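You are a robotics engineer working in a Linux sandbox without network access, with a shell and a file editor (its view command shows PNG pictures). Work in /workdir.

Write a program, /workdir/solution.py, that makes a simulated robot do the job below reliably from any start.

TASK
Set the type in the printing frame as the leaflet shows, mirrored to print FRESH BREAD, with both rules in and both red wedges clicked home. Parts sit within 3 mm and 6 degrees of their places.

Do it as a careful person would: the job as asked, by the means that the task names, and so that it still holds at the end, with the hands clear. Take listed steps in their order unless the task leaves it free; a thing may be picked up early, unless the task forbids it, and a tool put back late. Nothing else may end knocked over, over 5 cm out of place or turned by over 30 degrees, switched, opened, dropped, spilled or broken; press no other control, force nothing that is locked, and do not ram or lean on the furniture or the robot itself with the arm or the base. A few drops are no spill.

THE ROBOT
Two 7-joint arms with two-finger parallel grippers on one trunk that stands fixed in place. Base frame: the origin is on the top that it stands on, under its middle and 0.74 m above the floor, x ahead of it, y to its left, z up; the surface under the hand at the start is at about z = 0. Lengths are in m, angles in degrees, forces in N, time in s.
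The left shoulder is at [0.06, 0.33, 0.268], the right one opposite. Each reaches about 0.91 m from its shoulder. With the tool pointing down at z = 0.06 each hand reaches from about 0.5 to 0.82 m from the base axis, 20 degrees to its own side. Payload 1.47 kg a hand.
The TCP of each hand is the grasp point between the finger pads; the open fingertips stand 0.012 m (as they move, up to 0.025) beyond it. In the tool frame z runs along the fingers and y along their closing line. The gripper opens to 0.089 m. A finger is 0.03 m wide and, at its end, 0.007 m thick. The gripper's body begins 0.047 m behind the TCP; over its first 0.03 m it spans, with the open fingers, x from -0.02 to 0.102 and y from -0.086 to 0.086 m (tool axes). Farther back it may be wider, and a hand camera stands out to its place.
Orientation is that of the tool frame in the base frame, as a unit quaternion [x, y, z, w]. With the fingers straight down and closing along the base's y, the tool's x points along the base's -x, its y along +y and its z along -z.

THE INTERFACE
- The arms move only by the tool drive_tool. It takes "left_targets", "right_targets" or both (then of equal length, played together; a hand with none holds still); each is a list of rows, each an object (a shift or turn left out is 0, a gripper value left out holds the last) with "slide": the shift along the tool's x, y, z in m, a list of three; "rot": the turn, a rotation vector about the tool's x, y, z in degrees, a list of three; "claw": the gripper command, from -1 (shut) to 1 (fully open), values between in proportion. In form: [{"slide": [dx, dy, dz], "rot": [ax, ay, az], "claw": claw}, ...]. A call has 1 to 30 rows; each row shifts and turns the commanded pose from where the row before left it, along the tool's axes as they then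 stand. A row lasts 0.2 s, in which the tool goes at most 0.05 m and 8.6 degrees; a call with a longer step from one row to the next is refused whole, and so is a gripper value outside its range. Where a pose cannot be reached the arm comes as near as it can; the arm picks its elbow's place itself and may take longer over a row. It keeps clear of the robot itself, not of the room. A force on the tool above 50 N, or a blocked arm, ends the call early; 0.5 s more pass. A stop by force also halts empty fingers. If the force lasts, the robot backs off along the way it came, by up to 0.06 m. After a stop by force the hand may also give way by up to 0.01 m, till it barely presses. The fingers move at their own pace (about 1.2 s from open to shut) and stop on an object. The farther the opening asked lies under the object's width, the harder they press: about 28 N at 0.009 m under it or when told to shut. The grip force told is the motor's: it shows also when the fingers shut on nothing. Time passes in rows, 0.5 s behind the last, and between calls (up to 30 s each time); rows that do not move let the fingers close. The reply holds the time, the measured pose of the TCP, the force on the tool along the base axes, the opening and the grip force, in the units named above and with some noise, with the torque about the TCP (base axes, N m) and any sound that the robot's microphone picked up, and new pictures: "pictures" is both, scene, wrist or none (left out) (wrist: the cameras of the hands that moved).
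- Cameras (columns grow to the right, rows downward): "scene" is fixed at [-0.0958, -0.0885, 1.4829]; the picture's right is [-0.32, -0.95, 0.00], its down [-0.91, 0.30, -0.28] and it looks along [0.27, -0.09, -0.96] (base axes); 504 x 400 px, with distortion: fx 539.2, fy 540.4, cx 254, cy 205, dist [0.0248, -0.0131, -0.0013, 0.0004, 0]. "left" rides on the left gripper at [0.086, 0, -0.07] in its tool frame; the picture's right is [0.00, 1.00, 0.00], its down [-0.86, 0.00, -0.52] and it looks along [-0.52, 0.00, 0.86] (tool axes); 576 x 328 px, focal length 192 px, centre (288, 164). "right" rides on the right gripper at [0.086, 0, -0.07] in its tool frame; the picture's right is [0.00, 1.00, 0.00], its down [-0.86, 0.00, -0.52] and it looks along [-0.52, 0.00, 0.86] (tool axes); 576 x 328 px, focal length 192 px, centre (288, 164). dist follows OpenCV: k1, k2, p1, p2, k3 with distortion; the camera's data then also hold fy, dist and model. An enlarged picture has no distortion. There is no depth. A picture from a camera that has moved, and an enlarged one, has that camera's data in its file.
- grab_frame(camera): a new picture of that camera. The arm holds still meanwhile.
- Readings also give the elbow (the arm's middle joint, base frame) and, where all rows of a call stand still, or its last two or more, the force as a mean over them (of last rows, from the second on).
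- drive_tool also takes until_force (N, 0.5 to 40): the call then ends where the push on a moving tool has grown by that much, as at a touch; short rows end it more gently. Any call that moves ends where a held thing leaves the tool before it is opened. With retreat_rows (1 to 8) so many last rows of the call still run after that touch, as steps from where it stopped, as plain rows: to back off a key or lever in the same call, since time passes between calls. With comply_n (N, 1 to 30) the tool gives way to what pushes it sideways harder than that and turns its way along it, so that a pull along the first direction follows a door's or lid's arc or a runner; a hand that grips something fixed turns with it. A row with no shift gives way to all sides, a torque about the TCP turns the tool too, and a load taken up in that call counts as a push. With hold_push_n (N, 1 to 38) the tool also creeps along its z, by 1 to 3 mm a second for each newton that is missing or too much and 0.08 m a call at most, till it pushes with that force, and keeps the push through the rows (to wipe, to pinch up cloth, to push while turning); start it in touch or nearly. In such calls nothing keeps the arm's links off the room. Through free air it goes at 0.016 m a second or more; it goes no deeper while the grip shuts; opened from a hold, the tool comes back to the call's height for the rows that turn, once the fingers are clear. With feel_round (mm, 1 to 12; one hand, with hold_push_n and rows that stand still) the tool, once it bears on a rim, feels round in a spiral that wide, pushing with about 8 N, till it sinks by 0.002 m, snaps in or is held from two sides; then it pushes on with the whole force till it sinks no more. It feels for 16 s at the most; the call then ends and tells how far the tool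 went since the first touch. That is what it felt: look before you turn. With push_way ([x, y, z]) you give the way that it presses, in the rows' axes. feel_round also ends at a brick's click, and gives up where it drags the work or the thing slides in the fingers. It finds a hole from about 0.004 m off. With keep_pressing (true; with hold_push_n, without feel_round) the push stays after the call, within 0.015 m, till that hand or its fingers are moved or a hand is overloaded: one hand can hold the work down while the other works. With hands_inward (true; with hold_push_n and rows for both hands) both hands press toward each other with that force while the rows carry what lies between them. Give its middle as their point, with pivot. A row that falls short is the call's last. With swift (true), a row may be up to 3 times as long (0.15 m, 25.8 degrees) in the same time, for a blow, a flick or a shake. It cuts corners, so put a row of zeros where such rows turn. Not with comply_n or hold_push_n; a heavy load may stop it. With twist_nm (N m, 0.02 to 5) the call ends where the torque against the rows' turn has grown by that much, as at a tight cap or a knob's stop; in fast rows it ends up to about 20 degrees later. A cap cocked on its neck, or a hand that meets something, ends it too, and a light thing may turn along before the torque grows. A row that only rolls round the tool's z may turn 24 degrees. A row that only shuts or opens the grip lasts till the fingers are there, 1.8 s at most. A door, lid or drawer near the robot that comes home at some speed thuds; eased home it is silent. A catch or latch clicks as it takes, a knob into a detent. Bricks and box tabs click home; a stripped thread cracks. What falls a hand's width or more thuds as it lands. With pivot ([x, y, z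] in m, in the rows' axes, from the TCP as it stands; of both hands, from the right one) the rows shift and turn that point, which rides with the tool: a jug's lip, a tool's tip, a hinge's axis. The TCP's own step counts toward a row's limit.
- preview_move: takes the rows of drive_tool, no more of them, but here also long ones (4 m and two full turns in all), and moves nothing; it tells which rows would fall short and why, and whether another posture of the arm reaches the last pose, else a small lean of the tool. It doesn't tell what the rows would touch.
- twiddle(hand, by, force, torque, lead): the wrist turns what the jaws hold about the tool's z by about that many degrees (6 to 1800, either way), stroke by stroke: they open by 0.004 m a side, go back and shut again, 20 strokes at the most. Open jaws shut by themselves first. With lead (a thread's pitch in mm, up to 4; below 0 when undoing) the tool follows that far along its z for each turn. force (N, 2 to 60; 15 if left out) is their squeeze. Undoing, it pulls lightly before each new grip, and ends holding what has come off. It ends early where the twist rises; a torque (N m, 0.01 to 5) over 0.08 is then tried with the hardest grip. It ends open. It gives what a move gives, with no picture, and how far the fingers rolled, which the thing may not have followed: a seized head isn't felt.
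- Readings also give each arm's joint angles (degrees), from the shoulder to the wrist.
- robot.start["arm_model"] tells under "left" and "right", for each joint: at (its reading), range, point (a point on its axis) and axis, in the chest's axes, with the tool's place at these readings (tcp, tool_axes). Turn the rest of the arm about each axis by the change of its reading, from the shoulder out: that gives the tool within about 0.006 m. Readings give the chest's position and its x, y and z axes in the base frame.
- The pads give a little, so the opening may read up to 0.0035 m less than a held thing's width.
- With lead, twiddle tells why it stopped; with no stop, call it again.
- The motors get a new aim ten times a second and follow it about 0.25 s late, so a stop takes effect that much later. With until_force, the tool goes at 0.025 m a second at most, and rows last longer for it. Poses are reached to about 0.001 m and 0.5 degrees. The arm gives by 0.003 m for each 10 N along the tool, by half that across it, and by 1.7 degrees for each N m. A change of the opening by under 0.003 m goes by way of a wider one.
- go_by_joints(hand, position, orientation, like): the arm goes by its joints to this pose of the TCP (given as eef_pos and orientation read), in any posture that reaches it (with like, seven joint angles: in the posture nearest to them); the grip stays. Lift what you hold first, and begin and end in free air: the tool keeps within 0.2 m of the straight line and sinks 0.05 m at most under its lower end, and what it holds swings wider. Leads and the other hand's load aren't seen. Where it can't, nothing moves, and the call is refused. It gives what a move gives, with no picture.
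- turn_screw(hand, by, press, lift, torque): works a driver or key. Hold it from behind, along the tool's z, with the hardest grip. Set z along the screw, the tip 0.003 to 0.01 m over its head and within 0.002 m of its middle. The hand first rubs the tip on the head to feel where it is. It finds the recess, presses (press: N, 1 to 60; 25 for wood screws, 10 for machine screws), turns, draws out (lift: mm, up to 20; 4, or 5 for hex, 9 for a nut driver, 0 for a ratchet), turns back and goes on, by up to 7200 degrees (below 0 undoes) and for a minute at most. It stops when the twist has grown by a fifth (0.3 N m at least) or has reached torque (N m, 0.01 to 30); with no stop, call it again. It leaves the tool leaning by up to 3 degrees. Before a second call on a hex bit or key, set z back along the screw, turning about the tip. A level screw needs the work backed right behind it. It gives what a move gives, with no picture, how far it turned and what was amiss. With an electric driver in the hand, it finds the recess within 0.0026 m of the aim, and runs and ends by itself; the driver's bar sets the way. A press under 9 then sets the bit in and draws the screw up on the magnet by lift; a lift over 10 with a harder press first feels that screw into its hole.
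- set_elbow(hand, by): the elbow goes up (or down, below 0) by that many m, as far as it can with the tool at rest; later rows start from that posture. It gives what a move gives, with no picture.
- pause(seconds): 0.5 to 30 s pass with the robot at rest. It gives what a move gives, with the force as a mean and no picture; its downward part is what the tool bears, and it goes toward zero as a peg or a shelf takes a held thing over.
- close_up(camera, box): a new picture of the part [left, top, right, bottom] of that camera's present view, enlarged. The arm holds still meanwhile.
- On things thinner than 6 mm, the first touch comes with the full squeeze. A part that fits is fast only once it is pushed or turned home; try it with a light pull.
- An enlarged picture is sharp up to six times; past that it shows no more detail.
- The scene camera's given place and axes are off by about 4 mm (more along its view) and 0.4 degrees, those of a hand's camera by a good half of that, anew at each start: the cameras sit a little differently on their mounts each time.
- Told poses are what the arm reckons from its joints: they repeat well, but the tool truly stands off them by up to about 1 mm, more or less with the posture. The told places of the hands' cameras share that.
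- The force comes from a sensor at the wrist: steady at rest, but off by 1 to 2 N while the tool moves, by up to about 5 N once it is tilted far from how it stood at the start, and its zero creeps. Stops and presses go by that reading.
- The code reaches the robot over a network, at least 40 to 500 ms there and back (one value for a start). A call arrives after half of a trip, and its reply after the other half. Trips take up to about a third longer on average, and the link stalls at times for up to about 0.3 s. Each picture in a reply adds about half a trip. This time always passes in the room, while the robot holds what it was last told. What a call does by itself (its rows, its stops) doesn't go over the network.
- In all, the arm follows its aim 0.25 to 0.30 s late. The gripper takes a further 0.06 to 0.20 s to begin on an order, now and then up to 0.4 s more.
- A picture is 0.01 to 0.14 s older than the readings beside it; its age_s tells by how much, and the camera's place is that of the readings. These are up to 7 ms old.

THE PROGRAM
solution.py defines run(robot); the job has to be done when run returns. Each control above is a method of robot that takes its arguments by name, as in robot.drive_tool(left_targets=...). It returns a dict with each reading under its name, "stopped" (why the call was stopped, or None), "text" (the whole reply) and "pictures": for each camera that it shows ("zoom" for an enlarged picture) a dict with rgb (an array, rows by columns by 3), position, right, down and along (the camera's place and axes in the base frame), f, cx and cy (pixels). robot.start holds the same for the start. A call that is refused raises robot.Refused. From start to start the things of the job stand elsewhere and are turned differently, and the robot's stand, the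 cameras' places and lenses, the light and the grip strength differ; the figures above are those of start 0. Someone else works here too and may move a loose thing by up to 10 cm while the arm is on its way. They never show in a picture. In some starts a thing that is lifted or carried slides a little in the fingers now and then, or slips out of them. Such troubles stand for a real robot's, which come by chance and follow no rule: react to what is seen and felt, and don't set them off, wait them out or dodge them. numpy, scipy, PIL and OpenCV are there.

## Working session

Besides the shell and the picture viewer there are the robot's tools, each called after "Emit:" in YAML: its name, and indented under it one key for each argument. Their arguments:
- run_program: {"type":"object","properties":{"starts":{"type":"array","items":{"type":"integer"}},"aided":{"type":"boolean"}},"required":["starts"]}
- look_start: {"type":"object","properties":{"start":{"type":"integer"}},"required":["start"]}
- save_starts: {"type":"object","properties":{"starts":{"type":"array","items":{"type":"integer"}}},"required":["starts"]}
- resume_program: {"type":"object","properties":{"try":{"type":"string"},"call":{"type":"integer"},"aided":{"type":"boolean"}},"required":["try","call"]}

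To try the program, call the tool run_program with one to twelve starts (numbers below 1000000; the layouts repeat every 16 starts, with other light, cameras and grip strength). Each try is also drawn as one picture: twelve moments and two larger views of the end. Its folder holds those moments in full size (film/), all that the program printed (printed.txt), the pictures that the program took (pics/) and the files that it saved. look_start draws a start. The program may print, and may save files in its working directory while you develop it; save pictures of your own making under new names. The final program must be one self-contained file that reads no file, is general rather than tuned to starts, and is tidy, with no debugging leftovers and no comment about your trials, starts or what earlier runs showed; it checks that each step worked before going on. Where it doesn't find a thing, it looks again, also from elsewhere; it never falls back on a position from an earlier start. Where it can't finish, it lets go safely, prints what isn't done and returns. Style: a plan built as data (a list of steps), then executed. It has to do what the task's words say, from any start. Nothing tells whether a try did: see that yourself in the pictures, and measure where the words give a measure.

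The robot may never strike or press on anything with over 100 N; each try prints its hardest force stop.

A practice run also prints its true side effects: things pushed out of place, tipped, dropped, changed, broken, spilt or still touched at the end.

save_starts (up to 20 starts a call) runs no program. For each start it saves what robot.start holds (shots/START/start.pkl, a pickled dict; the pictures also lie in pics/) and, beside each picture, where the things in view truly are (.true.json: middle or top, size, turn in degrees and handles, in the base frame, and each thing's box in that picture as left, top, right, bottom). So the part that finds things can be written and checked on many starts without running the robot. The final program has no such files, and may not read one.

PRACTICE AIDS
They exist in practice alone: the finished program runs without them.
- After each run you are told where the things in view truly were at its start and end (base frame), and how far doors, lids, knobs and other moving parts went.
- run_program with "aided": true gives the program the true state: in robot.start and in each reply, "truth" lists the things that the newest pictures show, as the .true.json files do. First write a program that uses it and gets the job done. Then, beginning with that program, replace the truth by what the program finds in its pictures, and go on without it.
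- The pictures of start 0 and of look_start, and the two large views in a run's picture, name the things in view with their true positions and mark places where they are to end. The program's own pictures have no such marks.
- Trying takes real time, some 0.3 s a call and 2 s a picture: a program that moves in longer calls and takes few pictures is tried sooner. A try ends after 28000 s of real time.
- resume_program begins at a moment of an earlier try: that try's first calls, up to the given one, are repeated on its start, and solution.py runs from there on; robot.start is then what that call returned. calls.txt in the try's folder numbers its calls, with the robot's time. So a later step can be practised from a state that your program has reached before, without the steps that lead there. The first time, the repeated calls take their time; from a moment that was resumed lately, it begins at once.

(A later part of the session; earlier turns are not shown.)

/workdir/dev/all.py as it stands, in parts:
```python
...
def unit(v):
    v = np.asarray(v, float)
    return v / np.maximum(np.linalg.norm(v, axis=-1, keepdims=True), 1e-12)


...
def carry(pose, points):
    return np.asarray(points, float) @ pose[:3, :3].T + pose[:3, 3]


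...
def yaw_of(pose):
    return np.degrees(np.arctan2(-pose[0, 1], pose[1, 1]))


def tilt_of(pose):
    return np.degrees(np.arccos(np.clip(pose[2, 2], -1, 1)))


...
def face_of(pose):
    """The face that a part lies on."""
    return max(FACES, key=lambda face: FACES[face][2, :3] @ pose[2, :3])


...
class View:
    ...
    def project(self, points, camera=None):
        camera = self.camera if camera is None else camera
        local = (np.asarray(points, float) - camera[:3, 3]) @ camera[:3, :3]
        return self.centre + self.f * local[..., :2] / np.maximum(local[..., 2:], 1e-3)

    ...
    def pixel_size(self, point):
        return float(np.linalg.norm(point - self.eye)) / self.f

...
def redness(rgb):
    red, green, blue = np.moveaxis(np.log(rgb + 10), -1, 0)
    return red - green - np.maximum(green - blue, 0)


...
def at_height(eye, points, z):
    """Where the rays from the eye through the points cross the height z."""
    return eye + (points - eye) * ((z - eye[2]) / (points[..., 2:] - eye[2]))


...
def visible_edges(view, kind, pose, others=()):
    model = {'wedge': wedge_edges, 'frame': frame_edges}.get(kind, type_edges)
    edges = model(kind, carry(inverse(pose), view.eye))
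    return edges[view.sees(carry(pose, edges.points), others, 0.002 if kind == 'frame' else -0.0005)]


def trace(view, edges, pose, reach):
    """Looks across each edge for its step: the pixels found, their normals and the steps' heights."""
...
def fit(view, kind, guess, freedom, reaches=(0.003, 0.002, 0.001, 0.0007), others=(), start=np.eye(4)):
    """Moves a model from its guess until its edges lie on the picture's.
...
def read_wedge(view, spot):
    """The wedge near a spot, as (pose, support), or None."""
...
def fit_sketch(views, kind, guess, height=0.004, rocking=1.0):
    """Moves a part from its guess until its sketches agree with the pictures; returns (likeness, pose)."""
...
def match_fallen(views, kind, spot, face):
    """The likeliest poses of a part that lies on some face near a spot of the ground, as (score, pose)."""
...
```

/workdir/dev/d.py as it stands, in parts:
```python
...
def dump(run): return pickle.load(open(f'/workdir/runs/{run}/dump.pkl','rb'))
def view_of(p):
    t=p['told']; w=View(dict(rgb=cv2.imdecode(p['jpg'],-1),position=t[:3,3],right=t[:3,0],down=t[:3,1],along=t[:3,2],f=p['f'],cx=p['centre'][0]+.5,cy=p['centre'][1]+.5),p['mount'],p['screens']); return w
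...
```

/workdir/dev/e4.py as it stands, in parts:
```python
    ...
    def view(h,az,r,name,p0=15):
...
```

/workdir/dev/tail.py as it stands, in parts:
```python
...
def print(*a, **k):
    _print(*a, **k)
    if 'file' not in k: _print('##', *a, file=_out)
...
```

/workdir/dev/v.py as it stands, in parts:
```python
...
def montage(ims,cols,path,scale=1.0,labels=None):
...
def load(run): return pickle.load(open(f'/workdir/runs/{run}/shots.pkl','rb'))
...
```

View /tmp/a.png

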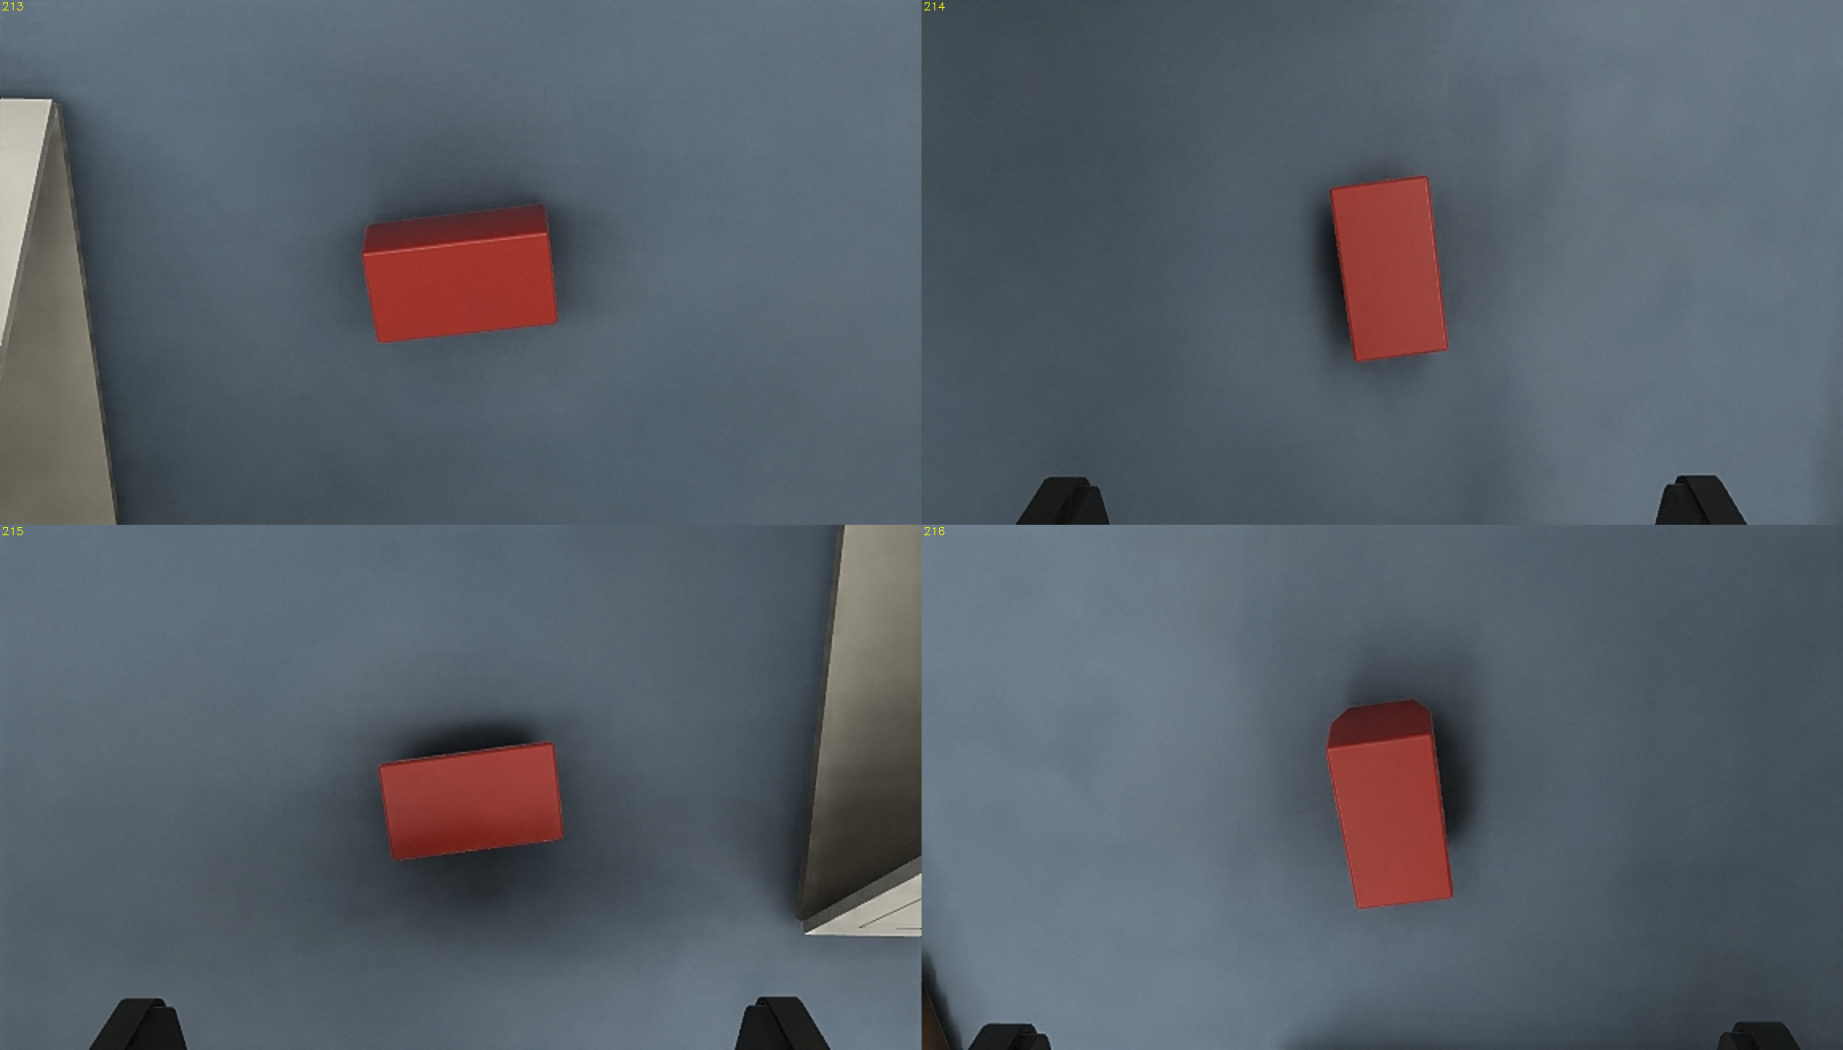

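```bash
cd /workdir/dev; cat > t32.py <<'E'
from d import *
import glob,os
cases=[]
for f in sorted(glob.glob('/workdir/runs/0[12][0-9]_*/dump.pkl')):
    run=f.split('/')[3]
    if run<'016': continue
    D=dump(run)
    for x in D['fits']:
        if x[0]=='fallen' and x[1]=='wedge': cases.append((run,x[2],[view_of(D['pics'][n]) for n in x[2]],x[3],x[4]))
def resid(view,pose):
    p,s=fit(view,'wedge',pose,(0.002,0.002,0.001,1,1,2))
    e=visible_edges(view,'wedge',p)
    found,normals,h=trace(view,e,p,0.002)
    m=((view.project(carry(p,e.points))-found)*normals).sum(1)*view.pixel_size(p[:3,3])
    m=m-np.median(m)
    return np.sqrt(np.mean(np.minimum(m**2,0.001**2)))*1000,s
for run,nums,views,spot,p in cases:
    print(run,nums,face_of(p),[int(np.degrees(np.arccos(unit(w.eye-p[:3,3])[2]))) for w in views])
    for face in ('foot','left side','near end','top'):
        ms=sorted(match_fallen(views,'wedge',spot,face),key=lambda m:-m[0])[:3]
        fl=sorted((fit_sketch(views,'wedge',q) for _,q in ms),key=lambda r:-r[0])
        for sc,q in fl[:2]:
            r=[resid(w,q) for w in views]
            print('   %-10s %.3f'%(face,sc),np.array([x[0] for x in r]),'rms %.3f'%np.sqrt(np.mean([x[0]**2 for x in r])),np.array([x[1] for x in r]))
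import v
v.montage([w.rgb.astype(np.uint8) for c in cases for w in (c[2]+c[2])[:4]],4,'/tmp/a.png',0.6,[c[0][:3]+c[0][9:] for c in cases for _ in range(4)])
E
python3 t32.py
```

```text
018_start18 [148, 149, 150, 151] left side [23, 24, 29, 29]
   foot       0.908 [0.46 0.32 0.6  0.68] rms 0.535 [0.55 0.95 0.5  0.52]
   foot       0.908 [0.46 0.32 0.6  0.68] rms 0.535 [0.55 0.95 0.5  0.52]
   left side  0.958 [0.14 0.1  0.27 0.3 ] rms 0.218 [1.   1.   0.93 0.93]
   left side  0.940 [0.33 0.35 0.35 0.41] rms 0.361 [0.67 0.64 0.79 0.76]
   near end   0.674 [0.72 0.63 0.71 0.64] rms 0.677 [0.29 0.48 0.   0.29]
   near end   0.667 [0.73 0.61 0.73 0.7 ] rms 0.697 [0.19 0.29 0.29 0.19]
   top        0.911 [0.49 0.42 0.47 0.43] rms 0.452 [0.58 0.6  0.58 0.81]
   top        0.911 [0.49 0.42 0.47 0.43] rms 0.452 [0.58 0.6  0.58 0.81]
018_start18 [155, 156, 157, 158] left side [27, 25, 27, 29]
   foot       0.956 [0.07 0.09 0.09 0.08] rms 0.086 [1. 1. 1. 1.]
   foot       0.956 [0.07 0.09 0.09 0.08] rms 0.086 [1. 1. 1. 1.]
   left side  0.967 [0.46 0.58 0.42 0.39] rms 0.469 [0.42 0.5  0.46 0.5 ]
   left side  0.965 [0.43 0.55 0.44 0.59] rms 0.509 [0.71 0.5  0.38 0.5 ]
   near end   0.721 [0.74 0.77 0.71 0.76] rms 0.745 [0.29 0.04 0.05 0.11]
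   near end   0.717 [0.75 0.73 0.73 0.8 ] rms 0.754 [0.25 0.08 0.12 0.08]
   top        0.957 [0.5  0.29 0.51 0.24] rms 0.405 [0.48 1.   0.48 1.  ]
   top        0.957 [0.5  0.29 0.51 0.24] rms 0.405 [0.48 1.   0.48 1.  ]
021_start107 [138, 139, 140] left side [28, 24, 22]
   foot       0.947 [0.56 0.34 0.55] rms 0.493 [0.5  0.9  0.52]
   foot       0.947 [0.56 0.34 0.55] rms 0.493 [0.5  0.9  0.52]
   left side  0.983 [0.35 0.48 0.16] rms 0.353 [0.54 0.57 0.96]
   left side  0.978 [0.39 0.49 0.41] rms 0.433 [0.75 0.52 0.91]
   near end   0.752 [0.77 0.73 0.73] rms 0.744 [0.15 0.14 0.24]
   near end   0.732 [0.73 0.7  0.73] rms 0.719 [0.16 0.14 0.24]
   top        0.953 [0.56 0.51 0.5 ] rms 0.523 [0.53 0.57 0.11]
   top        0.953 [0.56 0.51 0.5 ] rms 0.523 [0.53 0.57 0.11]
021_start108 [149, 150, 151] foot [24, 25, 24]
   foot       0.987 [0.05 0.09 0.04] rms 0.064 [1. 1. 1.]
   foot       0.987 [0.05 0.09 0.04] rms 0.064 [1. 1. 1.]
   left side  0.974 [0.4  0.53 0.59] rms 0.512 [0.8  0.42 0.5 ]
   left side  0.974 [0.52 0.47 0.55] rms 0.515 [0.43 0.67 0.5 ]
   near end   0.712 [0.83 0.72 0.75] rms 0.766 [0.1  0.1  0.12]
   near end   0.709 [0.75 0.72 0.74] rms 0.737 [0.04 0.14 0.12]
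   top        0.969 [0.32 0.5  0.24] rms 0.368 [1.   0.43 1.  ]
   top        0.969 [0.32 0.5  0.24] rms 0.368 [1.   0.43 1.  ]
021_start110 [127, 128, 129, 130] foot [22, 25, 37, 21]
   foot       0.989 [0.22 0.14 0.09 0.14] rms 0.156 [1. 1. 1. 1.]
   foot       0.989 [0.22 0.14 0.09 0.14] rms 0.156 [1. 1. 1. 1.]
   left side  0.988 [0.28 0.39 0.48 0.4 ] rms 0.392 [0.96 0.52 0.36 0.48]
   left side  0.986 [0.31 0.45 0.51 0.34] rms 0.409 [0.83 0.4  0.45 0.76]
   near end   0.720 [0.74 0.67 0.77 0.63] rms 0.705 [0.38 0.19 0.05 0.29]
   near end   0.687 [0.64 0.69 0.81 0.63] rms 0.696 [0.43 0.19 0.   0.43]
   top        0.958 [0.45 0.49 0.46 0.49] rms 0.473 [0.53 0.5  0.89 0.5 ]
   top        0.958 [0.45 0.49 0.46 0.49] rms 0.473 [0.53 0.5  0.89 0.5 ]
021_start110 [190, 191, 192, 193] foot [23, 24, 25, 24]
   foot       0.983 [0.15 0.15 0.16 0.13] rms 0.148 [1. 1. 1. 1.]
   foot       0.983 [0.15 0.15 0.16 0.13] rms 0.148 [1. 1. 1. 1.]
   left side  0.972 [0.45 0.31 0.38 0.47] rms 0.408 [0.44 0.84 0.52 0.4 ]
   left side  0.972 [0.43 0.42 0.47 0.45] rms 0.441 [0.48 0.44 0.36 0.44]
   near end   0.665 [0.71 0.77 0.61 0.7 ] rms 0.698 [0.43 0.19 0.33 0.24]
   near end   0.662 [0.76 0.82 0.7  0.65] rms 0.736 [0.33 0.1  0.29 0.24]
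   top        0.938 [0.46 0.48 0.49 0.46] rms 0.474 [0.53 0.5  0.47 0.47]
   top        0.938 [0.46 0.48 0.49 0.46] rms 0.474 [0.53 0.5  0.47 0.47]
021_start111 [213, 214, 215, 216] left side [23, 5, 9, 26]
   foot       0.990 [0.04 0.03 0.07 0.05] rms 0.049 [1. 1. 1. 1.]
   foot       0.990 [0.04 0.03 0.07 0.05] rms 0.049 [1. 1. 1. 1.]
   left side  0.990 [0.34 0.23 0.57 0.47] rms 0.423 [0.72 0.88 1.   0.67]
   left side  0.988 [0.29 0.22 0.6  0.48] rms 0.424 [1.   0.92 0.5  0.42]
   near end   0.759 [0.62 0.68 0.81 0.64] rms 0.692 [0.36 0.12 0.   0.36]
   near end   0.756 [0.65 0.71 0.75 0.59] rms 0.679 [0.32 0.19 0.19 0.14]
   top        0.969 [0.18 0.39 0.21 0.5 ] rms 0.347 [1.   0.5  1.   0.48]
   top        0.969 [0.18 0.39 0.21 0.5 ] rms 0.347 [1.   0.5  1.   0.48]
```

View /tmp/a.png

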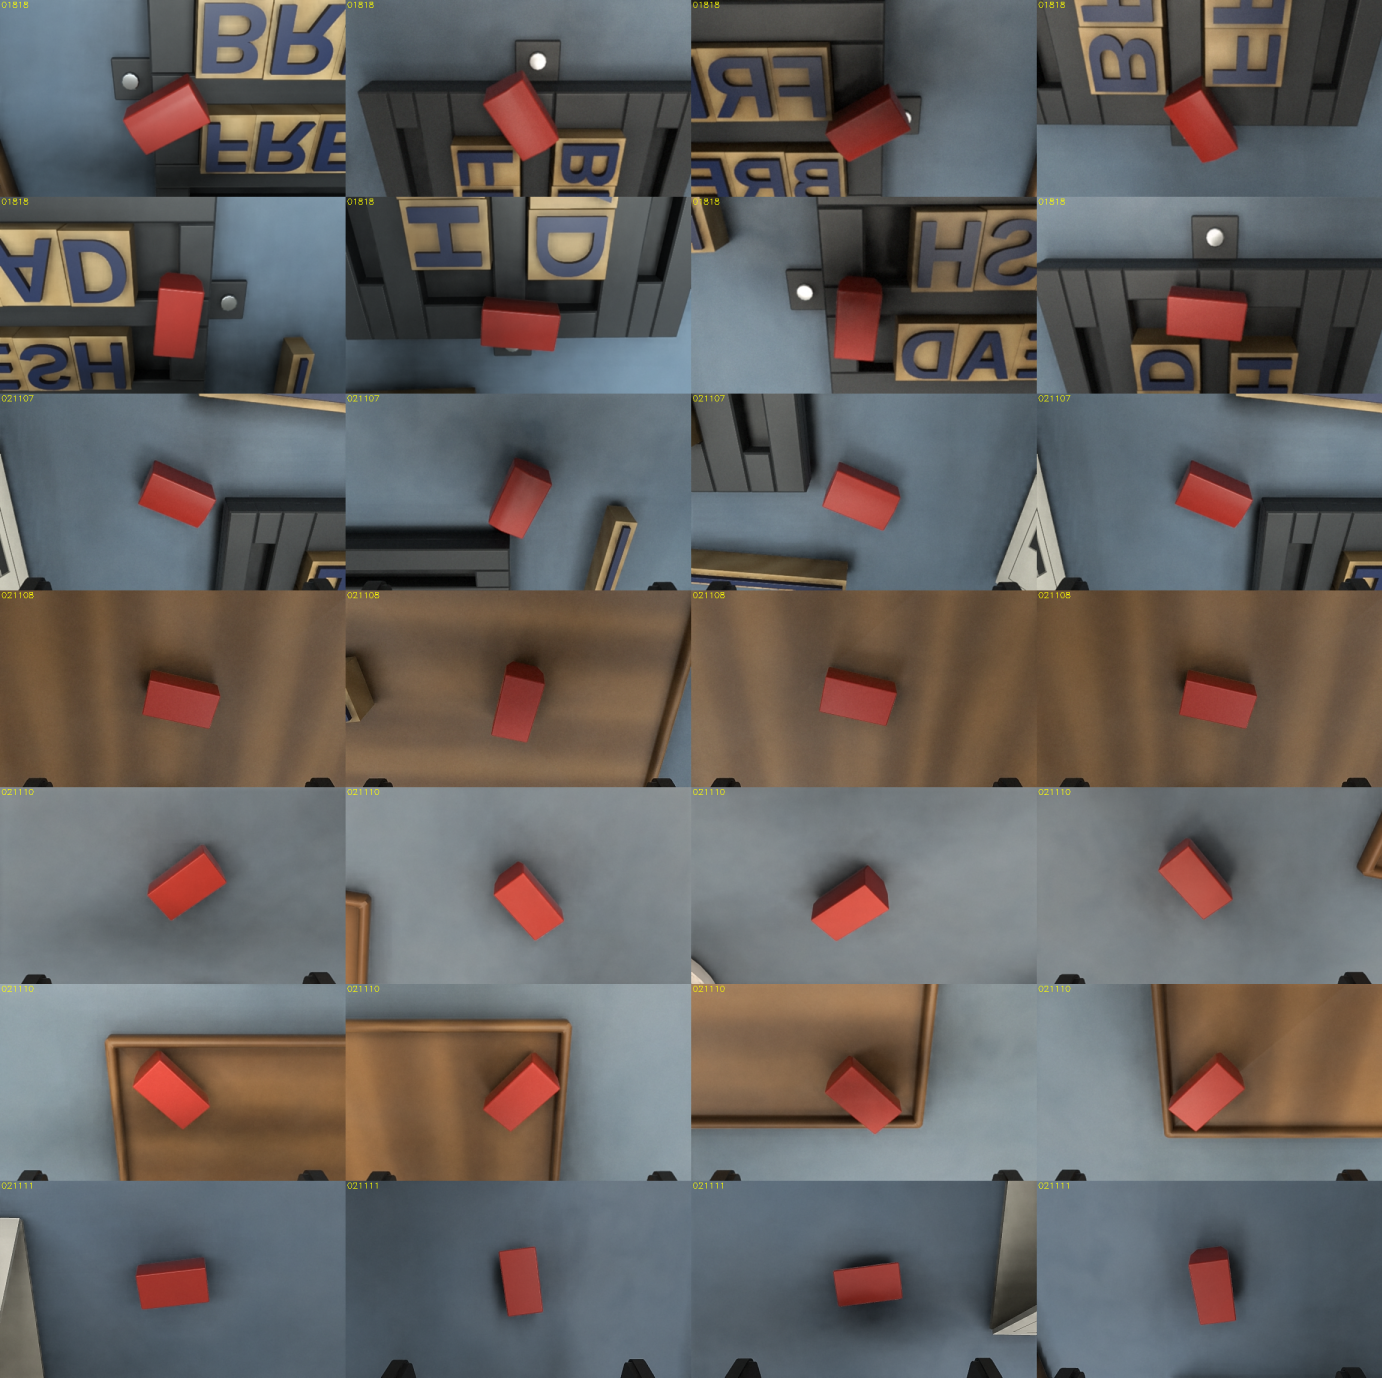

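```bash
cd /workdir/dev; grep -H "identify.*wedge" ../runs/02[1]*/log.txt ../runs/017*/log.txt | cut -c9-200; grep -B8 -A3 "missed the wedge" ../runs/021_start110/log.txt | cut -c1-220
```

```text
021_start106/log.txt:  < identify (right, wedge, [ 0.27 -0.18  0.  ]) -> Part(wedge <0.2714 -0.1782 0.0023 y-122.1 t0.8>)
021_start106/log.txt:  < identify (left, wedge, [0.27 0.43 0.  ]) -> None
021_start106/log.txt:  < identify (left, wedge, [0.27 0.43 0.  ]) -> None
021_start106/log.txt:  < identify (left, wedge, [0.27 0.43 0.  ]) -> None
021_start106/log.txt:  < identify (left, wedge, [0.27 0.43 0.  ]) -> Part(wedge <0.2710 0.4277 0.0021 y-159.9 t0.2>)
021_start106/log.txt:  < identify (right, wedge, [ 0.27 -0.18  0.  ]) -> Part(wedge <0.2719 -0.1764 0.0046 y-122.6 t0.8>)
021_start106/log.txt:  < identify (left, wedge, [0.27 0.43 0.  ]) -> Part(wedge <0.2725 0.4288 0.0040 y-160.1 t0.4>)
021_start107/log.txt:  < identify (right, wedge, [ 0.28 -0.51  0.  ]) -> Part(wedge <0.2782 -0.5044 0.0014 y-173.1 t2.3>)
021_start107/log.txt:  < identify (left, wedge, [0.4  0.29 0.  ]) -> Part(wedge <0.3917 0.2955 0.0024 y69.1 t0.8>)
021_start107/log.txt:  < identify (right, wedge, [ 0.28 -0.5   0.  ]) -> Part(wedge <0.2793 -0.5047 0.0039 y-173.5 t0.1>)
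021_start107/log.txt:  < identify (left, wedge, [0.39 0.3  0.  ]) -> Part(wedge <0.3897 0.2953 0.0060 y-113.0 t4.9>)
021_start107/log.txt:  < identify (right, wedge, [ 0.47 -0.24  0.  ]) -> Part(wedge <0.4709 -0.2391 0.0005 y-179.7 t1.8>)
021_start108/log.txt:  < identify (right, wedge, [0.14 0.15 0.  ]) -> Part(wedge <0.1378 0.1545 -0.0004 y94.0 t1.1>)
021_start108/log.txt:  < identify (right, wedge, [ 0.37 -0.35  0.  ]) -> Part(wedge <0.3637 -0.3460 -0.0048 y-100.6 t12.6>)
021_start108/log.txt:  < identify (left, wedge, [ 0.14  0.15 -0.  ]) -> Part(wedge <0.1389 0.1542 0.0021 y92.1 t4.8>)
021_start108/log.txt:  < identify (right, wedge, [ 0.37 -0.35  0.  ]) -> Part(wedge <0.3698 -0.3468 0.0044 y-103.8 t0.9>)
021_start109/log.txt:  < identify (right, wedge, [ 0.15 -0.23  0.  ]) -> Part(wedge <0.1402 -0.2359 -0.0007 y-100.5 t0.1>)
021_start109/log.txt:  < identify (right, wedge, [ 0.18 -0.07  0.  ]) -> None
021_start109/log.txt:  < identify (right, wedge, [ 0.18 -0.07  0.  ]) -> Part(wedge <0.1681 -0.0747 -0.0121 y171.8 t16.1>)
021_start110/log.txt:  < identify (right, wedge, [0.15 0.17 0.  ]) -> None
021_start110/log.txt:  < identify (right, wedge, [0.15 0.17 0.  ]) -> None
021_start110/log.txt:  < identify (right, wedge, [0.15 0.17 0.  ]) -> None
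021_start110/log.txt:  < identify (right, wedge, [ 0.25 -0.51  0.  ]) -> Part(wedge <0.2436 -0.5029 -0.0055 y137.4 t17.4>)
021_start110/log.txt:  < identify (left, wedge, [ 0.14  0.17 -0.  ]) -> Part(wedge <0.1406 0.1705 0.0000 y-141.7 t0.3>)
021_start110/log.txt:  < identify (right, wedge, [ 0.25 -0.51  0.  ]) -> Part(wedge <0.2507 -0.5118 0.0044 y135.4 t0.2>)
021_start111/log.txt:  < identify (right, wedge, [ 0.31 -0.51  0.  ]) -> Part(wedge <0.3072 -0.5089 0.0017 y-98.3 t0.5>)
021_start111/log.txt:  < identify (left, wedge, [0.42 0.21 0.  ]) -> Part(wedge <0.4167 0.2117 -0.0003 y-173.2 t0.3>)
021_start111/log.txt:  < identify (left, wedge, [ 0.42  0.21 -0.  ]) -> Part(wedge <0.4171 0.2122 0.0002 y-172.6 t0.2>)
021_start111/log.txt:  < identify (right, wedge, [ 0.31 -0.51  0.  ]) -> Part(wedge <0.3076 -0.5070 0.0040 y-98.4 t0.3>)
017_start1/log.txt:  < identify (right, wedge, [ 0.51 -0.06  0.  ]) -> Part(wedge <0.5152 -0.0579 -0.0009 y-107.9 t0.4>)
017_start1/log.txt:  < identify (left, wedge, [0.4  0.51 0.  ]) -> Part(wedge <0.3961 0.5144 0.0044 y92.6 t0.9>)
017_start1/log.txt:  < identify (left, wedge, [0.4  0.51 0.  ]) -> Part(wedge <0.3967 0.5152 0.0037 y-87.7 t0.7>)
017_start1/log.txt:  < identify (left, wedge, [ 0.52 -0.06 -0.  ]) -> Part(wedge <0.5149 -0.0585 0.0002 y-108.6 t0.5>)
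017_start5/log.txt:  < identify (right, wedge, [0.02 0.2  0.  ]) -> Part(wedge <0.0129 0.2068 -0.0003 y-150.7 t1.5>)
017_start5/log.txt:  < identify (right, wedge, [ 0.26 -0.3   0.  ]) -> Part(wedge <0.2592 -0.3090 0.0012 y119.3 t0.2>)
    fit shows_seated wedge pic 186 [0.99 0.24 0.58] [-0.08  0.14  0.19] sup 1.00
  < sits_well (left, the wedge in the far row) -> True
> set_part (the wedge in the near row) t=766 cpu=42 sw [89, 19]
    straighten left [34.6, -76.5, -44.4, 131.9, -59.5, 102.0, 51.7] -> [-79.7, -38.0, 18.9, 137.6, 15.2, 64.4, -13.4] 3.3s None
> find_parts (None) t=777 cpu=42 sw [19, 19]
> pick (Move(2.2 right Hold(kind='wedge', face='foot', turn=0, pitch=0, slant=0, depth=0.007, slide=0.0) <0.2436 -0.5029 -0.0055 y137.4 t17.4> <0.2827 -0.0197 0.0080 y-90.0 t0.0>)) t=777 cpu=42 sw [19, 19]
    sketch wedge [187] {'height': 0.0005} 0.840 foot <0.2407 -0.5042 -0.0039 y138.2 t15.7>
    drive 7 {'until_force': 6} <0.2550 -0.5149 0.0361 y138.1 t164.2> F [-0.2, 0.7, 1.5] w 0.0468 row 7 (right hand): TOUCH 
## Trouble with the wedge in the near row: the fingers missed the wedge.
> find_parts ([ 0.24 -0.5  -0.01]) t=788 cpu=42 sw [19, 35]
  < identify (right, type, [ 0.34 -0.35  0.  ]) -> Part(P <0.3557 -0.3525 0.0032 y-173.2 t0.6>)
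> examine (wedge, [ 0.25 -0.51  0.  ]) t=792 cpu=43 sw [19, 19]
```

```bash
cd /workdir/dev; cat > t33.py <<'E'
from d import *
import glob,os,time,re
cases=[]
for f in sorted(glob.glob('/workdir/runs/0[12][0-9]_*/dump.pkl')):
    run=f.split('/')[3]
    if run<'016': continue
    D=dump(run)
    for n,p in enumerate(D['pics']):
        if p['who'][1]=='identify':
            w=view_of(p); red=redness(cv2.GaussianBlur(w.rgb,(0,0),2))>0.36
            h,wd=red.shape
            ys,xs=np.nonzero(red)
            if len(xs)<300: continue
            c=np.array([np.median(xs),np.median(ys)])
            if abs(c[0]-wd/2)>70 or abs(c[1]-h/2)>70: continue
            ray=w.camera[:3,:3]@np.r_[(c-w.centre)/w.f,1]
            spot=at_height(w.eye,w.eye+ray,0.0235)-[0,0,0.0215]
            cases.append((run,n,p,spot))
pickle.dump(cases,open('/tmp/wedges.pkl','wb')); print(len(cases))
E
python3 t33.py; cat > t34.py <<'E'
from d import *
import time
cases=pickle.load(open('/tmp/wedges.pkl','rb'))
def F(p): return '%.4f %.4f %7.4f y%4.0f t%4.1f'%(*p[:3,3],yaw_of(p)%180,tilt_of(p))
def new(view,spot):
    ms=sorted(match_fallen([view],'wedge',spot,'foot'),key=lambda m:-m[0])
    like,g=fit_sketch([view],'wedge',ms[0][1],height=0.002,rocking=0.3)
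    p,s=fit(view,'wedge',g,(0.004,0.004,0.002,0.7,0.7,10))
    return like,g,p,s
for run,n,p,spot in sorted(cases,key=lambda c:(c[0],round(c[3][0],1),round(c[3][1],1))):
    w=view_of(p); t=time.time(); r=read_wedge(w,spot); t1=time.time(); like,g,q,s=new(w,spot); t2=time.time()
    print(run[:3],run[9:].ljust(3),'%3d'%n,'d%.2f'%np.linalg.norm(w.eye-spot),'|',F(r[0])+' %.2f'%r[1] if r else None,'| %.2f'%like,F(g),'|',F(q),'%.2f'%s,'%.2f %.2f'%(t1-t,t2-t1))
E
python3 t34.py
```

```text
54
016 9    30 d0.49 | 0.3293 -0.5463 -0.0009 y 172 t 0.8 0.47 | 0.98 0.3308 -0.5453  0.0013 y 174 t 0.1 | 0.3305 -0.5457  0.0003 y 174 t 0.4 0.97 0.22 0.18
016 9   100 d0.16 | 0.3309 -0.5454 -0.0001 y 174 t 0.3 1.00 | 0.99 0.3334 -0.5456  0.0012 y 174 t 0.0 | 0.3309 -0.5454 -0.0000 y 174 t 0.0 1.00 0.25 0.18
016 9    99 d0.16 | 0.4505 -0.0066 -0.0003 y  23 t 0.4 1.00 | 0.97 0.4493 -0.0032  0.0014 y  23 t 0.0 | 0.4504 -0.0064 -0.0002 y  23 t 0.4 1.00 0.22 0.15
016 9    23 d0.42 | 0.4511 -0.0086 -0.0001 y  22 t 4.6 1.00 | 1.00 0.4498 -0.0070  0.0038 y  23 t 0.0 | 0.4504 -0.0072  0.0017 y  23 t 0.4 0.57 0.22 0.22
017 1   108 d0.45 | 0.3962 0.5144  0.0043 y  92 t 0.5 0.93 | 0.99 0.3957 0.5155  0.0022 y  92 t 0.1 | 0.3959 0.5151  0.0027 y  92 t 0.4 0.96 0.26 0.18
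017 1   173 d0.17 | 0.3952 0.5159  0.0053 y  90 t 4.6 0.84 | 0.99 0.3968 0.5155  0.0043 y  93 t 0.0 | 0.3967 0.5154  0.0037 y  92 t 0.2 1.00 0.28 0.18
017 1    31 d0.45 | 0.5152 -0.0579 -0.0009 y  72 t 0.4 1.00 | 1.00 0.5135 -0.0572  0.0032 y  72 t 0.0 | 0.5145 -0.0577  0.0007 y  72 t 0.2 1.00 0.25 0.17
017 1   178 d0.16 | 0.5148 -0.0587  0.0004 y  71 t 0.5 1.00 | 1.00 0.5143 -0.0602  0.0033 y  72 t 0.0 | 0.5147 -0.0589  0.0008 y  72 t 0.2 1.00 0.24 0.27
017 5    15 d0.56 | 0.0129 0.2068 -0.0003 y  29 t 1.5 0.94 | 1.00 0.0153 0.2056  0.0026 y  29 t 0.1 | 0.0132 0.2067  0.0002 y  29 t 0.6 0.92 0.26 0.16
017 5    20 d0.53 | 0.2592 -0.3090  0.0012 y 119 t 0.2 1.00 | 0.98 0.2591 -0.3084  0.0022 y 119 t 0.0 | 0.2593 -0.3086  0.0016 y 119 t 0.1 1.00 0.20 0.17
018 18   19 d0.49 | 0.0782 0.0901 -0.0022 y  21 t 0.6 0.80 | 0.98 0.0813 0.0892  0.0024 y  20 t 0.1 | 0.0797 0.0897 -0.0001 y  21 t 0.1 0.80 0.20 0.15
018 18   22 d0.49 | 0.0788 0.0902 -0.0018 y  21 t 1.1 0.89 | 0.98 0.0819 0.0892  0.0032 y  20 t 0.1 | 0.0804 0.0896  0.0008 y  21 t 0.4 0.91 0.20 0.15
018 18   39 d0.49 | 0.0782 0.0902 -0.0023 y  21 t 0.6 0.86 | 0.98 0.0815 0.0892  0.0027 y  20 t 0.1 | 0.0800 0.0897  0.0003 y  21 t 0.2 0.77 0.19 0.15
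018 18  153 d0.17 | 0.0790 0.0889  0.0011 y  21 t 1.2 1.00 | 0.99 0.0786 0.0888  0.0037 y  21 t 0.0 | 0.0791 0.0890  0.0015 y  21 t 0.2 1.00 0.21 0.20
018 18   11 d0.56 | 0.2385 -0.3666  0.0000 y  93 t 0.4 0.93 | 1.00 0.2391 -0.3644  0.0027 y  94 t 0.0 | 0.2389 -0.3652  0.0015 y  94 t 0.1 0.93 0.24 0.15
018 18  146 d0.17 | 0.2364 -0.3659 -0.0000 y  94 t 0.2 0.98 | 1.00 0.2365 -0.3679  0.0021 y  94 t 0.0 | 0.2364 -0.3660  0.0001 y  94 t 0.1 0.98 0.20 0.20
018 18  167 d0.16 | 0.2340 -0.0310 -0.0023 y   0 t 8.4 1.00 | 0.98 0.2351 -0.0310  0.0019 y 180 t 0.1 | 0.2351 -0.0309  0.0013 y   0 t 1.6 0.15 0.24 0.18
018 18  161 d0.17 | 0.3809 -0.3609  0.0001 y 135 t 1.2 0.89 | 1.00 0.3825 -0.3625  0.0032 y 135 t 0.0 | 0.3813 -0.3613  0.0004 y 135 t 0.1 0.89 0.35 0.21
018 20   21 d0.47 | 0.1347 0.1319 -0.0006 y   9 t 1.1 1.00 | 0.99 0.1359 0.1311  0.0020 y   9 t 0.1 | 0.1350 0.1316  0.0003 y   9 t 0.5 0.95 0.25 0.27
018 20   16 d0.51 | 0.5191 -0.2619  0.0002 y  12 t 2.1 1.00 | 1.00 0.5182 -0.2605  0.0027 y  12 t 0.0 | 0.5188 -0.2616  0.0009 y  12 t 0.6 1.00 0.30 0.27
018 20   29 d0.51 | 0.5199 -0.2628 -0.0009 y  12 t 1.4 0.75 | 0.98 0.5178 -0.2599  0.0040 y  11 t 0.0 | 0.5185 -0.2610  0.0021 y  12 t 0.2 0.79 0.30 0.16
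018 20   70 d0.41 | 0.5207 -0.2599 -0.0030 y  12 t 5.1 1.00 | 1.00 0.5194 -0.2627  0.0029 y  12 t 0.1 | 0.5203 -0.2609 -0.0024 y  12 t 1.3 0.57 0.20 0.14
021 106  11 d0.46 | 0.2714 -0.1782  0.0023 y  58 t 0.8 0.79 | 0.99 0.2717 -0.1772  0.0045 y  57 t 0.1 | 0.2716 -0.1773  0.0040 y  58 t 0.1 0.79 0.19 0.16
021 106 180 d0.18 | 0.2719 -0.1764  0.0046 y  57 t 0.8 1.00 | 0.99 0.2723 -0.1759  0.0055 y  58 t 0.0 | 0.2721 -0.1762  0.0049 y  57 t 0.2 1.00 0.23 0.15
021 106 103 d0.47 | 0.2672 0.4308  0.0019 y 153 t 0.6 0.13 | 0.98 0.2722 0.4298  0.0036 y  21 t 0.1 | 0.2721 0.4300  0.0032 y  20 t 0.7 1.00 0.20 0.16
021 106 108 d0.47 | 0.2670 0.4305 -0.0013 y  22 t 5.8 0.26 | 0.98 0.2723 0.4297  0.0041 y  20 t 0.1 | 0.2721 0.4300  0.0033 y  20 t 0.6 0.98 0.21 0.29
021 106 113 d0.47 | 0.2639 0.4281  0.0031 y 137 t 1.1 0.11 | 0.98 0.2719 0.4299  0.0033 y  20 t 0.1 | 0.2720 0.4301  0.0029 y  20 t 0.7 1.00 0.36 0.14
021 106 120 d0.47 | 0.2709 0.4277  0.0021 y  20 t 0.2 0.67 | 0.99 0.2713 0.4282  0.0031 y  19 t 0.0 | 0.2713 0.4283  0.0029 y  20 t 0.4 1.00 0.20 0.19
021 106 185 d0.17 | 0.2725 0.4288  0.0040 y  20 t 0.4 0.98 | 0.99 0.2730 0.4288  0.0049 y  20 t 0.1 | 0.2726 0.4288  0.0042 y  20 t 0.3 0.98 0.25 0.19
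021 107  37 d0.48 | None | 0.76 0.2785 -0.4948 -0.0003 y 114 t 0.0 | 0.2814 -0.4945 -0.0007 y 114 t 0.0 0.10 0.08 0.16
021 107  68 d0.44 | 0.2782 -0.5044  0.0014 y   7 t 2.3 0.98 | 0.99 0.2791 -0.5045  0.0028 y   7 t 0.1 | 0.2786 -0.5045  0.0024 y   7 t 0.8 0.98 0.22 0.17
021 107 130 d0.17 | 0.2793 -0.5047  0.0039 y   7 t 0.1 0.78 | 0.96 0.2807 -0.5044  0.0057 y   8 t 0.1 | 0.2796 -0.5047  0.0043 y   7 t 0.1 0.70 0.28 0.24
021 107  78 d0.51 | 0.3915 0.2956  0.0023 y  69 t 0.6 0.50 | 0.74 0.4008 0.2918 -0.0027 y 176 t 0.0 | 0.3984 0.2893 -0.0033 y 163 t 0.1 0.31 0.30 0.25
021 107 141 d0.17 | 0.3897 0.2953  0.0059 y  67 t 4.9 0.74 | 0.98 0.3912 0.2945  0.0045 y  70 t 0.0 | 0.3910 0.2942  0.0044 y  69 t 0.3 1.00 0.35 0.15
021 107 148 d0.17 | 0.4710 -0.2391  0.0006 y   0 t 1.9 1.00 | 1.00 0.4712 -0.2391  0.0025 y 180 t 0.0 | 0.4707 -0.2390  0.0008 y   0 t 0.5 1.00 0.23 0.14
021 108 139 d0.17 | 0.1374 0.1549  0.0001 y  94 t 0.6 1.00 | 1.00 0.1374 0.1534  0.0025 y  94 t 0.0 | 0.1373 0.1547  0.0004 y  94 t 0.1 1.00 0.21 0.14
021 108  16 d0.48 | 0.1378 0.1545 -0.0004 y  94 t 1.1 1.00 | 1.00 0.1396 0.1532  0.0032 y  94 t 0.1 | 0.1387 0.1539  0.0014 y  94 t 0.5 1.00 0.21 0.14
021 108  42 d0.43 | 0.3637 -0.3460 -0.0048 y  79 t12.6 1.00 | 1.00 0.3701 -0.3467  0.0029 y  81 t 0.0 | 0.3702 -0.3470  0.0027 y  81 t 0.6 1.00 0.20 0.13
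021 108 152 d0.18 | 0.3698 -0.3469  0.0043 y  76 t 0.9 1.00 | 0.99 0.3698 -0.3465  0.0049 y  76 t 0.0 | 0.3698 -0.3466  0.0046 y  76 t 0.2 1.00 0.22 0.28
021 109  11 d0.51 | 0.1402 -0.2359 -0.0007 y  80 t 0.1 0.95 | 1.00 0.1421 -0.2335  0.0032 y  79 t 0.0 | 0.1412 -0.2346  0.0013 y  79 t 0.1 0.95 0.33 0.13
021 109  12 d0.45 | 0.1682 -0.0745 -0.0120 y 172 t15.9 0.52 | 0.99 0.1812 -0.0691  0.0035 y 170 t 0.1 | 0.1810 -0.0693  0.0023 y 170 t 0.8 1.00 0.19 0.17
021 109  18 d0.45 | 0.1681 -0.0747 -0.0121 y 172 t16.1 0.62 | 0.99 0.1811 -0.0692  0.0030 y 170 t 0.1 | 0.1807 -0.0694  0.0019 y 170 t 0.7 1.00 0.23 0.18
021 110  20 d0.48 | 0.1395 0.1710 -0.0002 y  39 t 2.2 0.42 | 0.99 0.1423 0.1700  0.0038 y  38 t 0.0 | 0.1411 0.1710  0.0015 y  38 t 0.2 0.72 0.21 0.17
021 110  22 d0.48 | 0.1393 0.1713 -0.0005 y  39 t 2.3 0.40 | 0.99 0.1418 0.1705  0.0030 y  38 t 0.1 | 0.1406 0.1713  0.0008 y  38 t 0.2 0.62 0.24 0.23
021 110  34 d0.48 | 0.1394 0.1712 -0.0005 y  39 t 2.0 0.42 | 0.99 0.1421 0.1701  0.0036 y  38 t 0.1 | 0.1410 0.1710  0.0013 y  38 t 0.2 0.75 0.26 0.19
021 110 182 d0.17 | 0.1405 0.1705  0.0002 y  38 t 0.3 1.00 | 1.00 0.1393 0.1695  0.0029 y  39 t 0.0 | 0.1403 0.1704  0.0005 y  38 t 0.1 1.00 0.25 0.26
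021 110  64 d0.44 | 0.2436 -0.5029 -0.0055 y 137 t17.4 0.76 | 0.98 0.2503 -0.5109  0.0042 y 136 t 0.1 | 0.2507 -0.5111  0.0043 y 135 t 0.5 0.74 0.29 0.23
021 110 194 d0.18 | 0.2507 -0.5117  0.0042 y 135 t 0.1 1.00 | 0.98 0.2510 -0.5121  0.0055 y 135 t 0.0 | 0.2508 -0.5119  0.0046 y 135 t 0.1 1.00 0.20 0.16
021 111  31 d0.48 | 0.3072 -0.5089  0.0017 y  82 t 0.5 1.00 | 0.99 0.3075 -0.5086  0.0027 y  81 t 0.0 | 0.3075 -0.5086  0.0024 y  81 t 0.1 1.00 0.20 0.14
021 111 217 d0.18 | 0.3076 -0.5070  0.0041 y  82 t 0.3 1.00 | 0.99 0.3076 -0.5073  0.0047 y  81 t 0.0 | 0.3076 -0.5071  0.0043 y  82 t 0.2 1.00 0.21 0.14
021 111  68 d0.47 | 0.4167 0.2117 -0.0003 y   7 t 0.3 0.75 | 1.00 0.4159 0.2097  0.0033 y   7 t 0.0 | 0.4160 0.2107  0.0015 y   7 t 0.4 1.00 0.20 0.15
021 111  69 d0.47 | 0.4166 0.2117 -0.0003 y   7 t 0.3 0.78 | 1.00 0.4160 0.2100  0.0027 y   7 t 0.0 | 0.4162 0.2110  0.0009 y   7 t 0.4 1.00 0.21 0.19
021 111  81 d0.43 | 0.4135 0.2107 -0.0019 y   7 t 9.4 0.95 | 0.99 0.4177 0.2120  0.0021 y   7 t 0.0 | 0.4177 0.2118  0.0014 y   7 t 0.7 1.00 0.25 0.14
021 111 211 d0.17 | 0.4171 0.2122  0.0003 y   7 t 0.3 1.00 | 1.00 0.4184 0.2123  0.0025 y   7 t 0.0 | 0.4173 0.2122  0.0005 y   7 t 0.1 1.00 0.20 0.13
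```

```bash
cd /workdir/dev; grep -A45 "fallen wedge \[155" ../runs/018_start18/log.txt | cut -c1-250;  python3 d.py 018_start18 159,160,161,162,163,164,165,166,167,168,169,170 4 0.4
```

```text
    fallen wedge [155, 156, 157, 158] 0.967 left side <0.3066 -0.1112 0.0199 y-95.6 t1.9> | left side 0.967 t2, left side 0.965 t5, left side 0.965 t1, left side 0.964 t5, top 0.957 t1, top 0.957 t1, foot 0.957 t7
> examine (type, [0.24 0.02 0.  ]) t=811 cpu=61 sw [28, 26]
> pick (Move(0.1 left Hold(kind='wedge', face='left side', turn=180, pitch=0) <0.3056 -0.1215 0.0298 y-95.6 t90.0> <0.2900 -0.0403 0.0100 y-90.0 t90.0>)) t=846 cpu=92 sw [28, 4]
    sketch wedge [159] {'height': 0.0005} 0.988 left side <0.3068 -0.1114 0.0200 y-95.9 t2.0>
    drive 7 {'until_force': 6} <0.3065 -0.1117 0.0576 y84.0 t179.6> F [0.1, 1.4, 0.1] w 0.0463  
> put_down (left, <0.2900 -0.0403 0.0100 y-90.0 t90.0>) t=863 cpu=92 sw [5, 4]
    drive 14 {'until_force': 4} <0.2902 -0.0305 0.0385 y90.2 t179.7> F [0.0, 1.8, 0.4] w 0.036 row 12 (left hand): TOUCH 
> find_parts (None) t=871 cpu=92 sw [5, 4]
> pick (Move(12.4 right Hold(kind='wedge', face='right side', turn=180, pitch=-30) <0.3200 -0.3496 0.0100 y-90.0 t90.0> <0.3800 -0.3600 0.0000 y135.0 t0.0>)) t=877 cpu=92 sw [27, 4]
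    sketch wedge [160] {'height': 0.0005} 0.987 left side <0.3204 -0.3613 0.0002 y89.8 t1.2>
    drive 8 {'until_force': 6} <0.3207 -0.3752 0.0308 y89.5 t149.3> F [-0.5, 0.4, -0.9] w 0.0468  
> put_down (right, <0.3800 -0.3600 0.0000 y135.0 t0.0>) t=888 cpu=92 sw [27, 10]
    drive 14 {'until_force': 4} <0.3947 -0.3753 0.0257 y-45.3 t120.0> F [-0.8, 0.3, 0.2] w 0.036 row 13 (right hand): TOUCH 
> find_parts (None) t=905 cpu=92 sw [27, 16]
> pick (Move(0.2 right Hold(kind='wedge', face='foot', turn=0, pitch=0) <0.3800 -0.3600 0.0000 y135.0 t0.0> <0.3380 -0.1238 0.0080 y-89.7 t0.0>)) t=905 cpu=93 sw [27, 16]
  < identify (right, wedge, [ 0.38 -0.36  0.  ]) -> Part(wedge <0.3809 -0.3609 -0.0001 y135.2 t1.2>)
    drive 7 {'until_force': 6} <0.3850 -0.3658 0.0382 y135.5 t179.8> F [-0.2, 0.2, -0.3] w 0.0468  
> insert (right, the wedge in the far row) t=919 cpu=93 sw [27, 44]
    fit sight_load wedge pic 162 [ 1.4   0.41 -0.71] [0.38 0.5  0.02] sup 0.67
    fit sight_frame frame pic 163 [-0.3   0.07  0.22] [ 0.05 -0.05 -0.03] sup 0.89
    drive 4 {'until_force': 6} <0.3375 -0.1157 0.0614 y-89.8 t179.4> F [-0.3, 0.3, -0.6] w 0.036  
    settle [-0.51 -0.35 -0.47] [0.07 0.15 0.09] 0.0s
    drive 10 {'until_force': 8} <0.3376 -0.1155 0.0510 y-89.8 t179.4> F [-0.1, 0.3, -0.5] w 0.036  
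    drive 7 {'until_force': 4} <0.3374 -0.1165 0.0462 y-89.8 t179.4> F [-1.7, -2.0, -0.3] w 0.036 row 6 (right hand): TOUCH ['heard: snap']
  < insert  -> Part(wedge <0.3376 -0.1248 0.0074 y-89.8 t0.1>)
    fit sight_frame frame pic 164 [-0.3   0.12  0.16] [ 0.09 -0.01 -0.06] sup 0.94
    fit shows_seated wedge pic 165 [-1.05  0.16  1.02] [-0.04 -0.11  0.02] sup 1.00
  < sits_well (right, the wedge in the far row) -> True
> set_part (the wedge in the near row) t=935 cpu=93 sw [27, 47]
> find_parts (None) t=935 cpu=93 sw [27, 47]
> pick (Move(12.0 right Hold(kind='wedge', face='left side', turn=0, pitch=-30) <0.2900 -0.0403 0.0100 y-90.0 t90.0> <0.2300 -0.0300 0.0000 y-0.0 t0.0>)) t=935 cpu=93 sw [27, 47]
    sketch wedge [166] {'height': 0.0005} 0.939 left side <0.2896 -0.0317 0.0007 y-90.8 t2.7>
    drive 7 {'until_force': 6} <0.2899 -0.0179 0.0320 y-90.6 t150.1> F [0.2, 0.0, -0.2] w 0.0468  
> put_down (right, <0.2300 -0.0300 0.0000 y-0.0 t0.0>) t=946 cpu=93 sw [27, 51]
    drive 14 {'until_force': 4} <0.2514 -0.0295 0.0288 y-0.2 t120.6> F [-1.0, -0.8, 0.7] w 0.036 row 12 (right hand): TOUCH 
    straighten right [-168.2, 56.4, 137.3, 134.6, -43.7, 80.7, 38.1] -> [-79.2, -37.8, 18.9, 137.7, 15.0, 64.1, -13.0] 5.4s None
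> find_parts (None) t=971 cpu=94 sw [27, 19]
> pick (Move(0.2 left Hold(kind='wedge', face='foot', turn=180, pitch=0) <0.2300 -0.0300 0.0000 y-0.0 t0.0> <0.2832 -0.1196 0.0080 y-89.7 t0.0>)) t=971 cpu=94 sw [27, 19]
  < identify (left, wedge, [ 0.23 -0.03  0.  ]) -> Part(wedge <0.2339 -0.0310 -0.0024 y-179.7 t8.3>)
    drive 6 {'until_force': 6} <0.2218 -0.0315 0.0344 y-179.9 t171.7> F [0.2, 2.0, -0.2] w 0.0468  
> insert (left, the wedge in the near row) t=986 cpu=94 sw [33, 19]
    fit sight_load wedge pic 168 [1.1  0.52 0.34] [ 0.21 -0.78  0.32] sup 1.00
    fit sight_frame frame pic 169 [2.01 0.58 0.29] [ 0.07 -0.06  0.01] sup 0.98
    drive 4 {'until_force': 6} <0.2834 -0.1133 0.0605 y90.1 t179.4> F [-0.3, 1.5, -0.2] w 0.036  
    settle [-0.99  0.19 -0.24] [-0.1  -0.   -0.08] 0.8s
    drive 10 {'until_force': 8} <0.2831 -0.1142 0.0502 y90.1 t179.4> F [-0.2, 1.2, 0.1] w 0.036  
```

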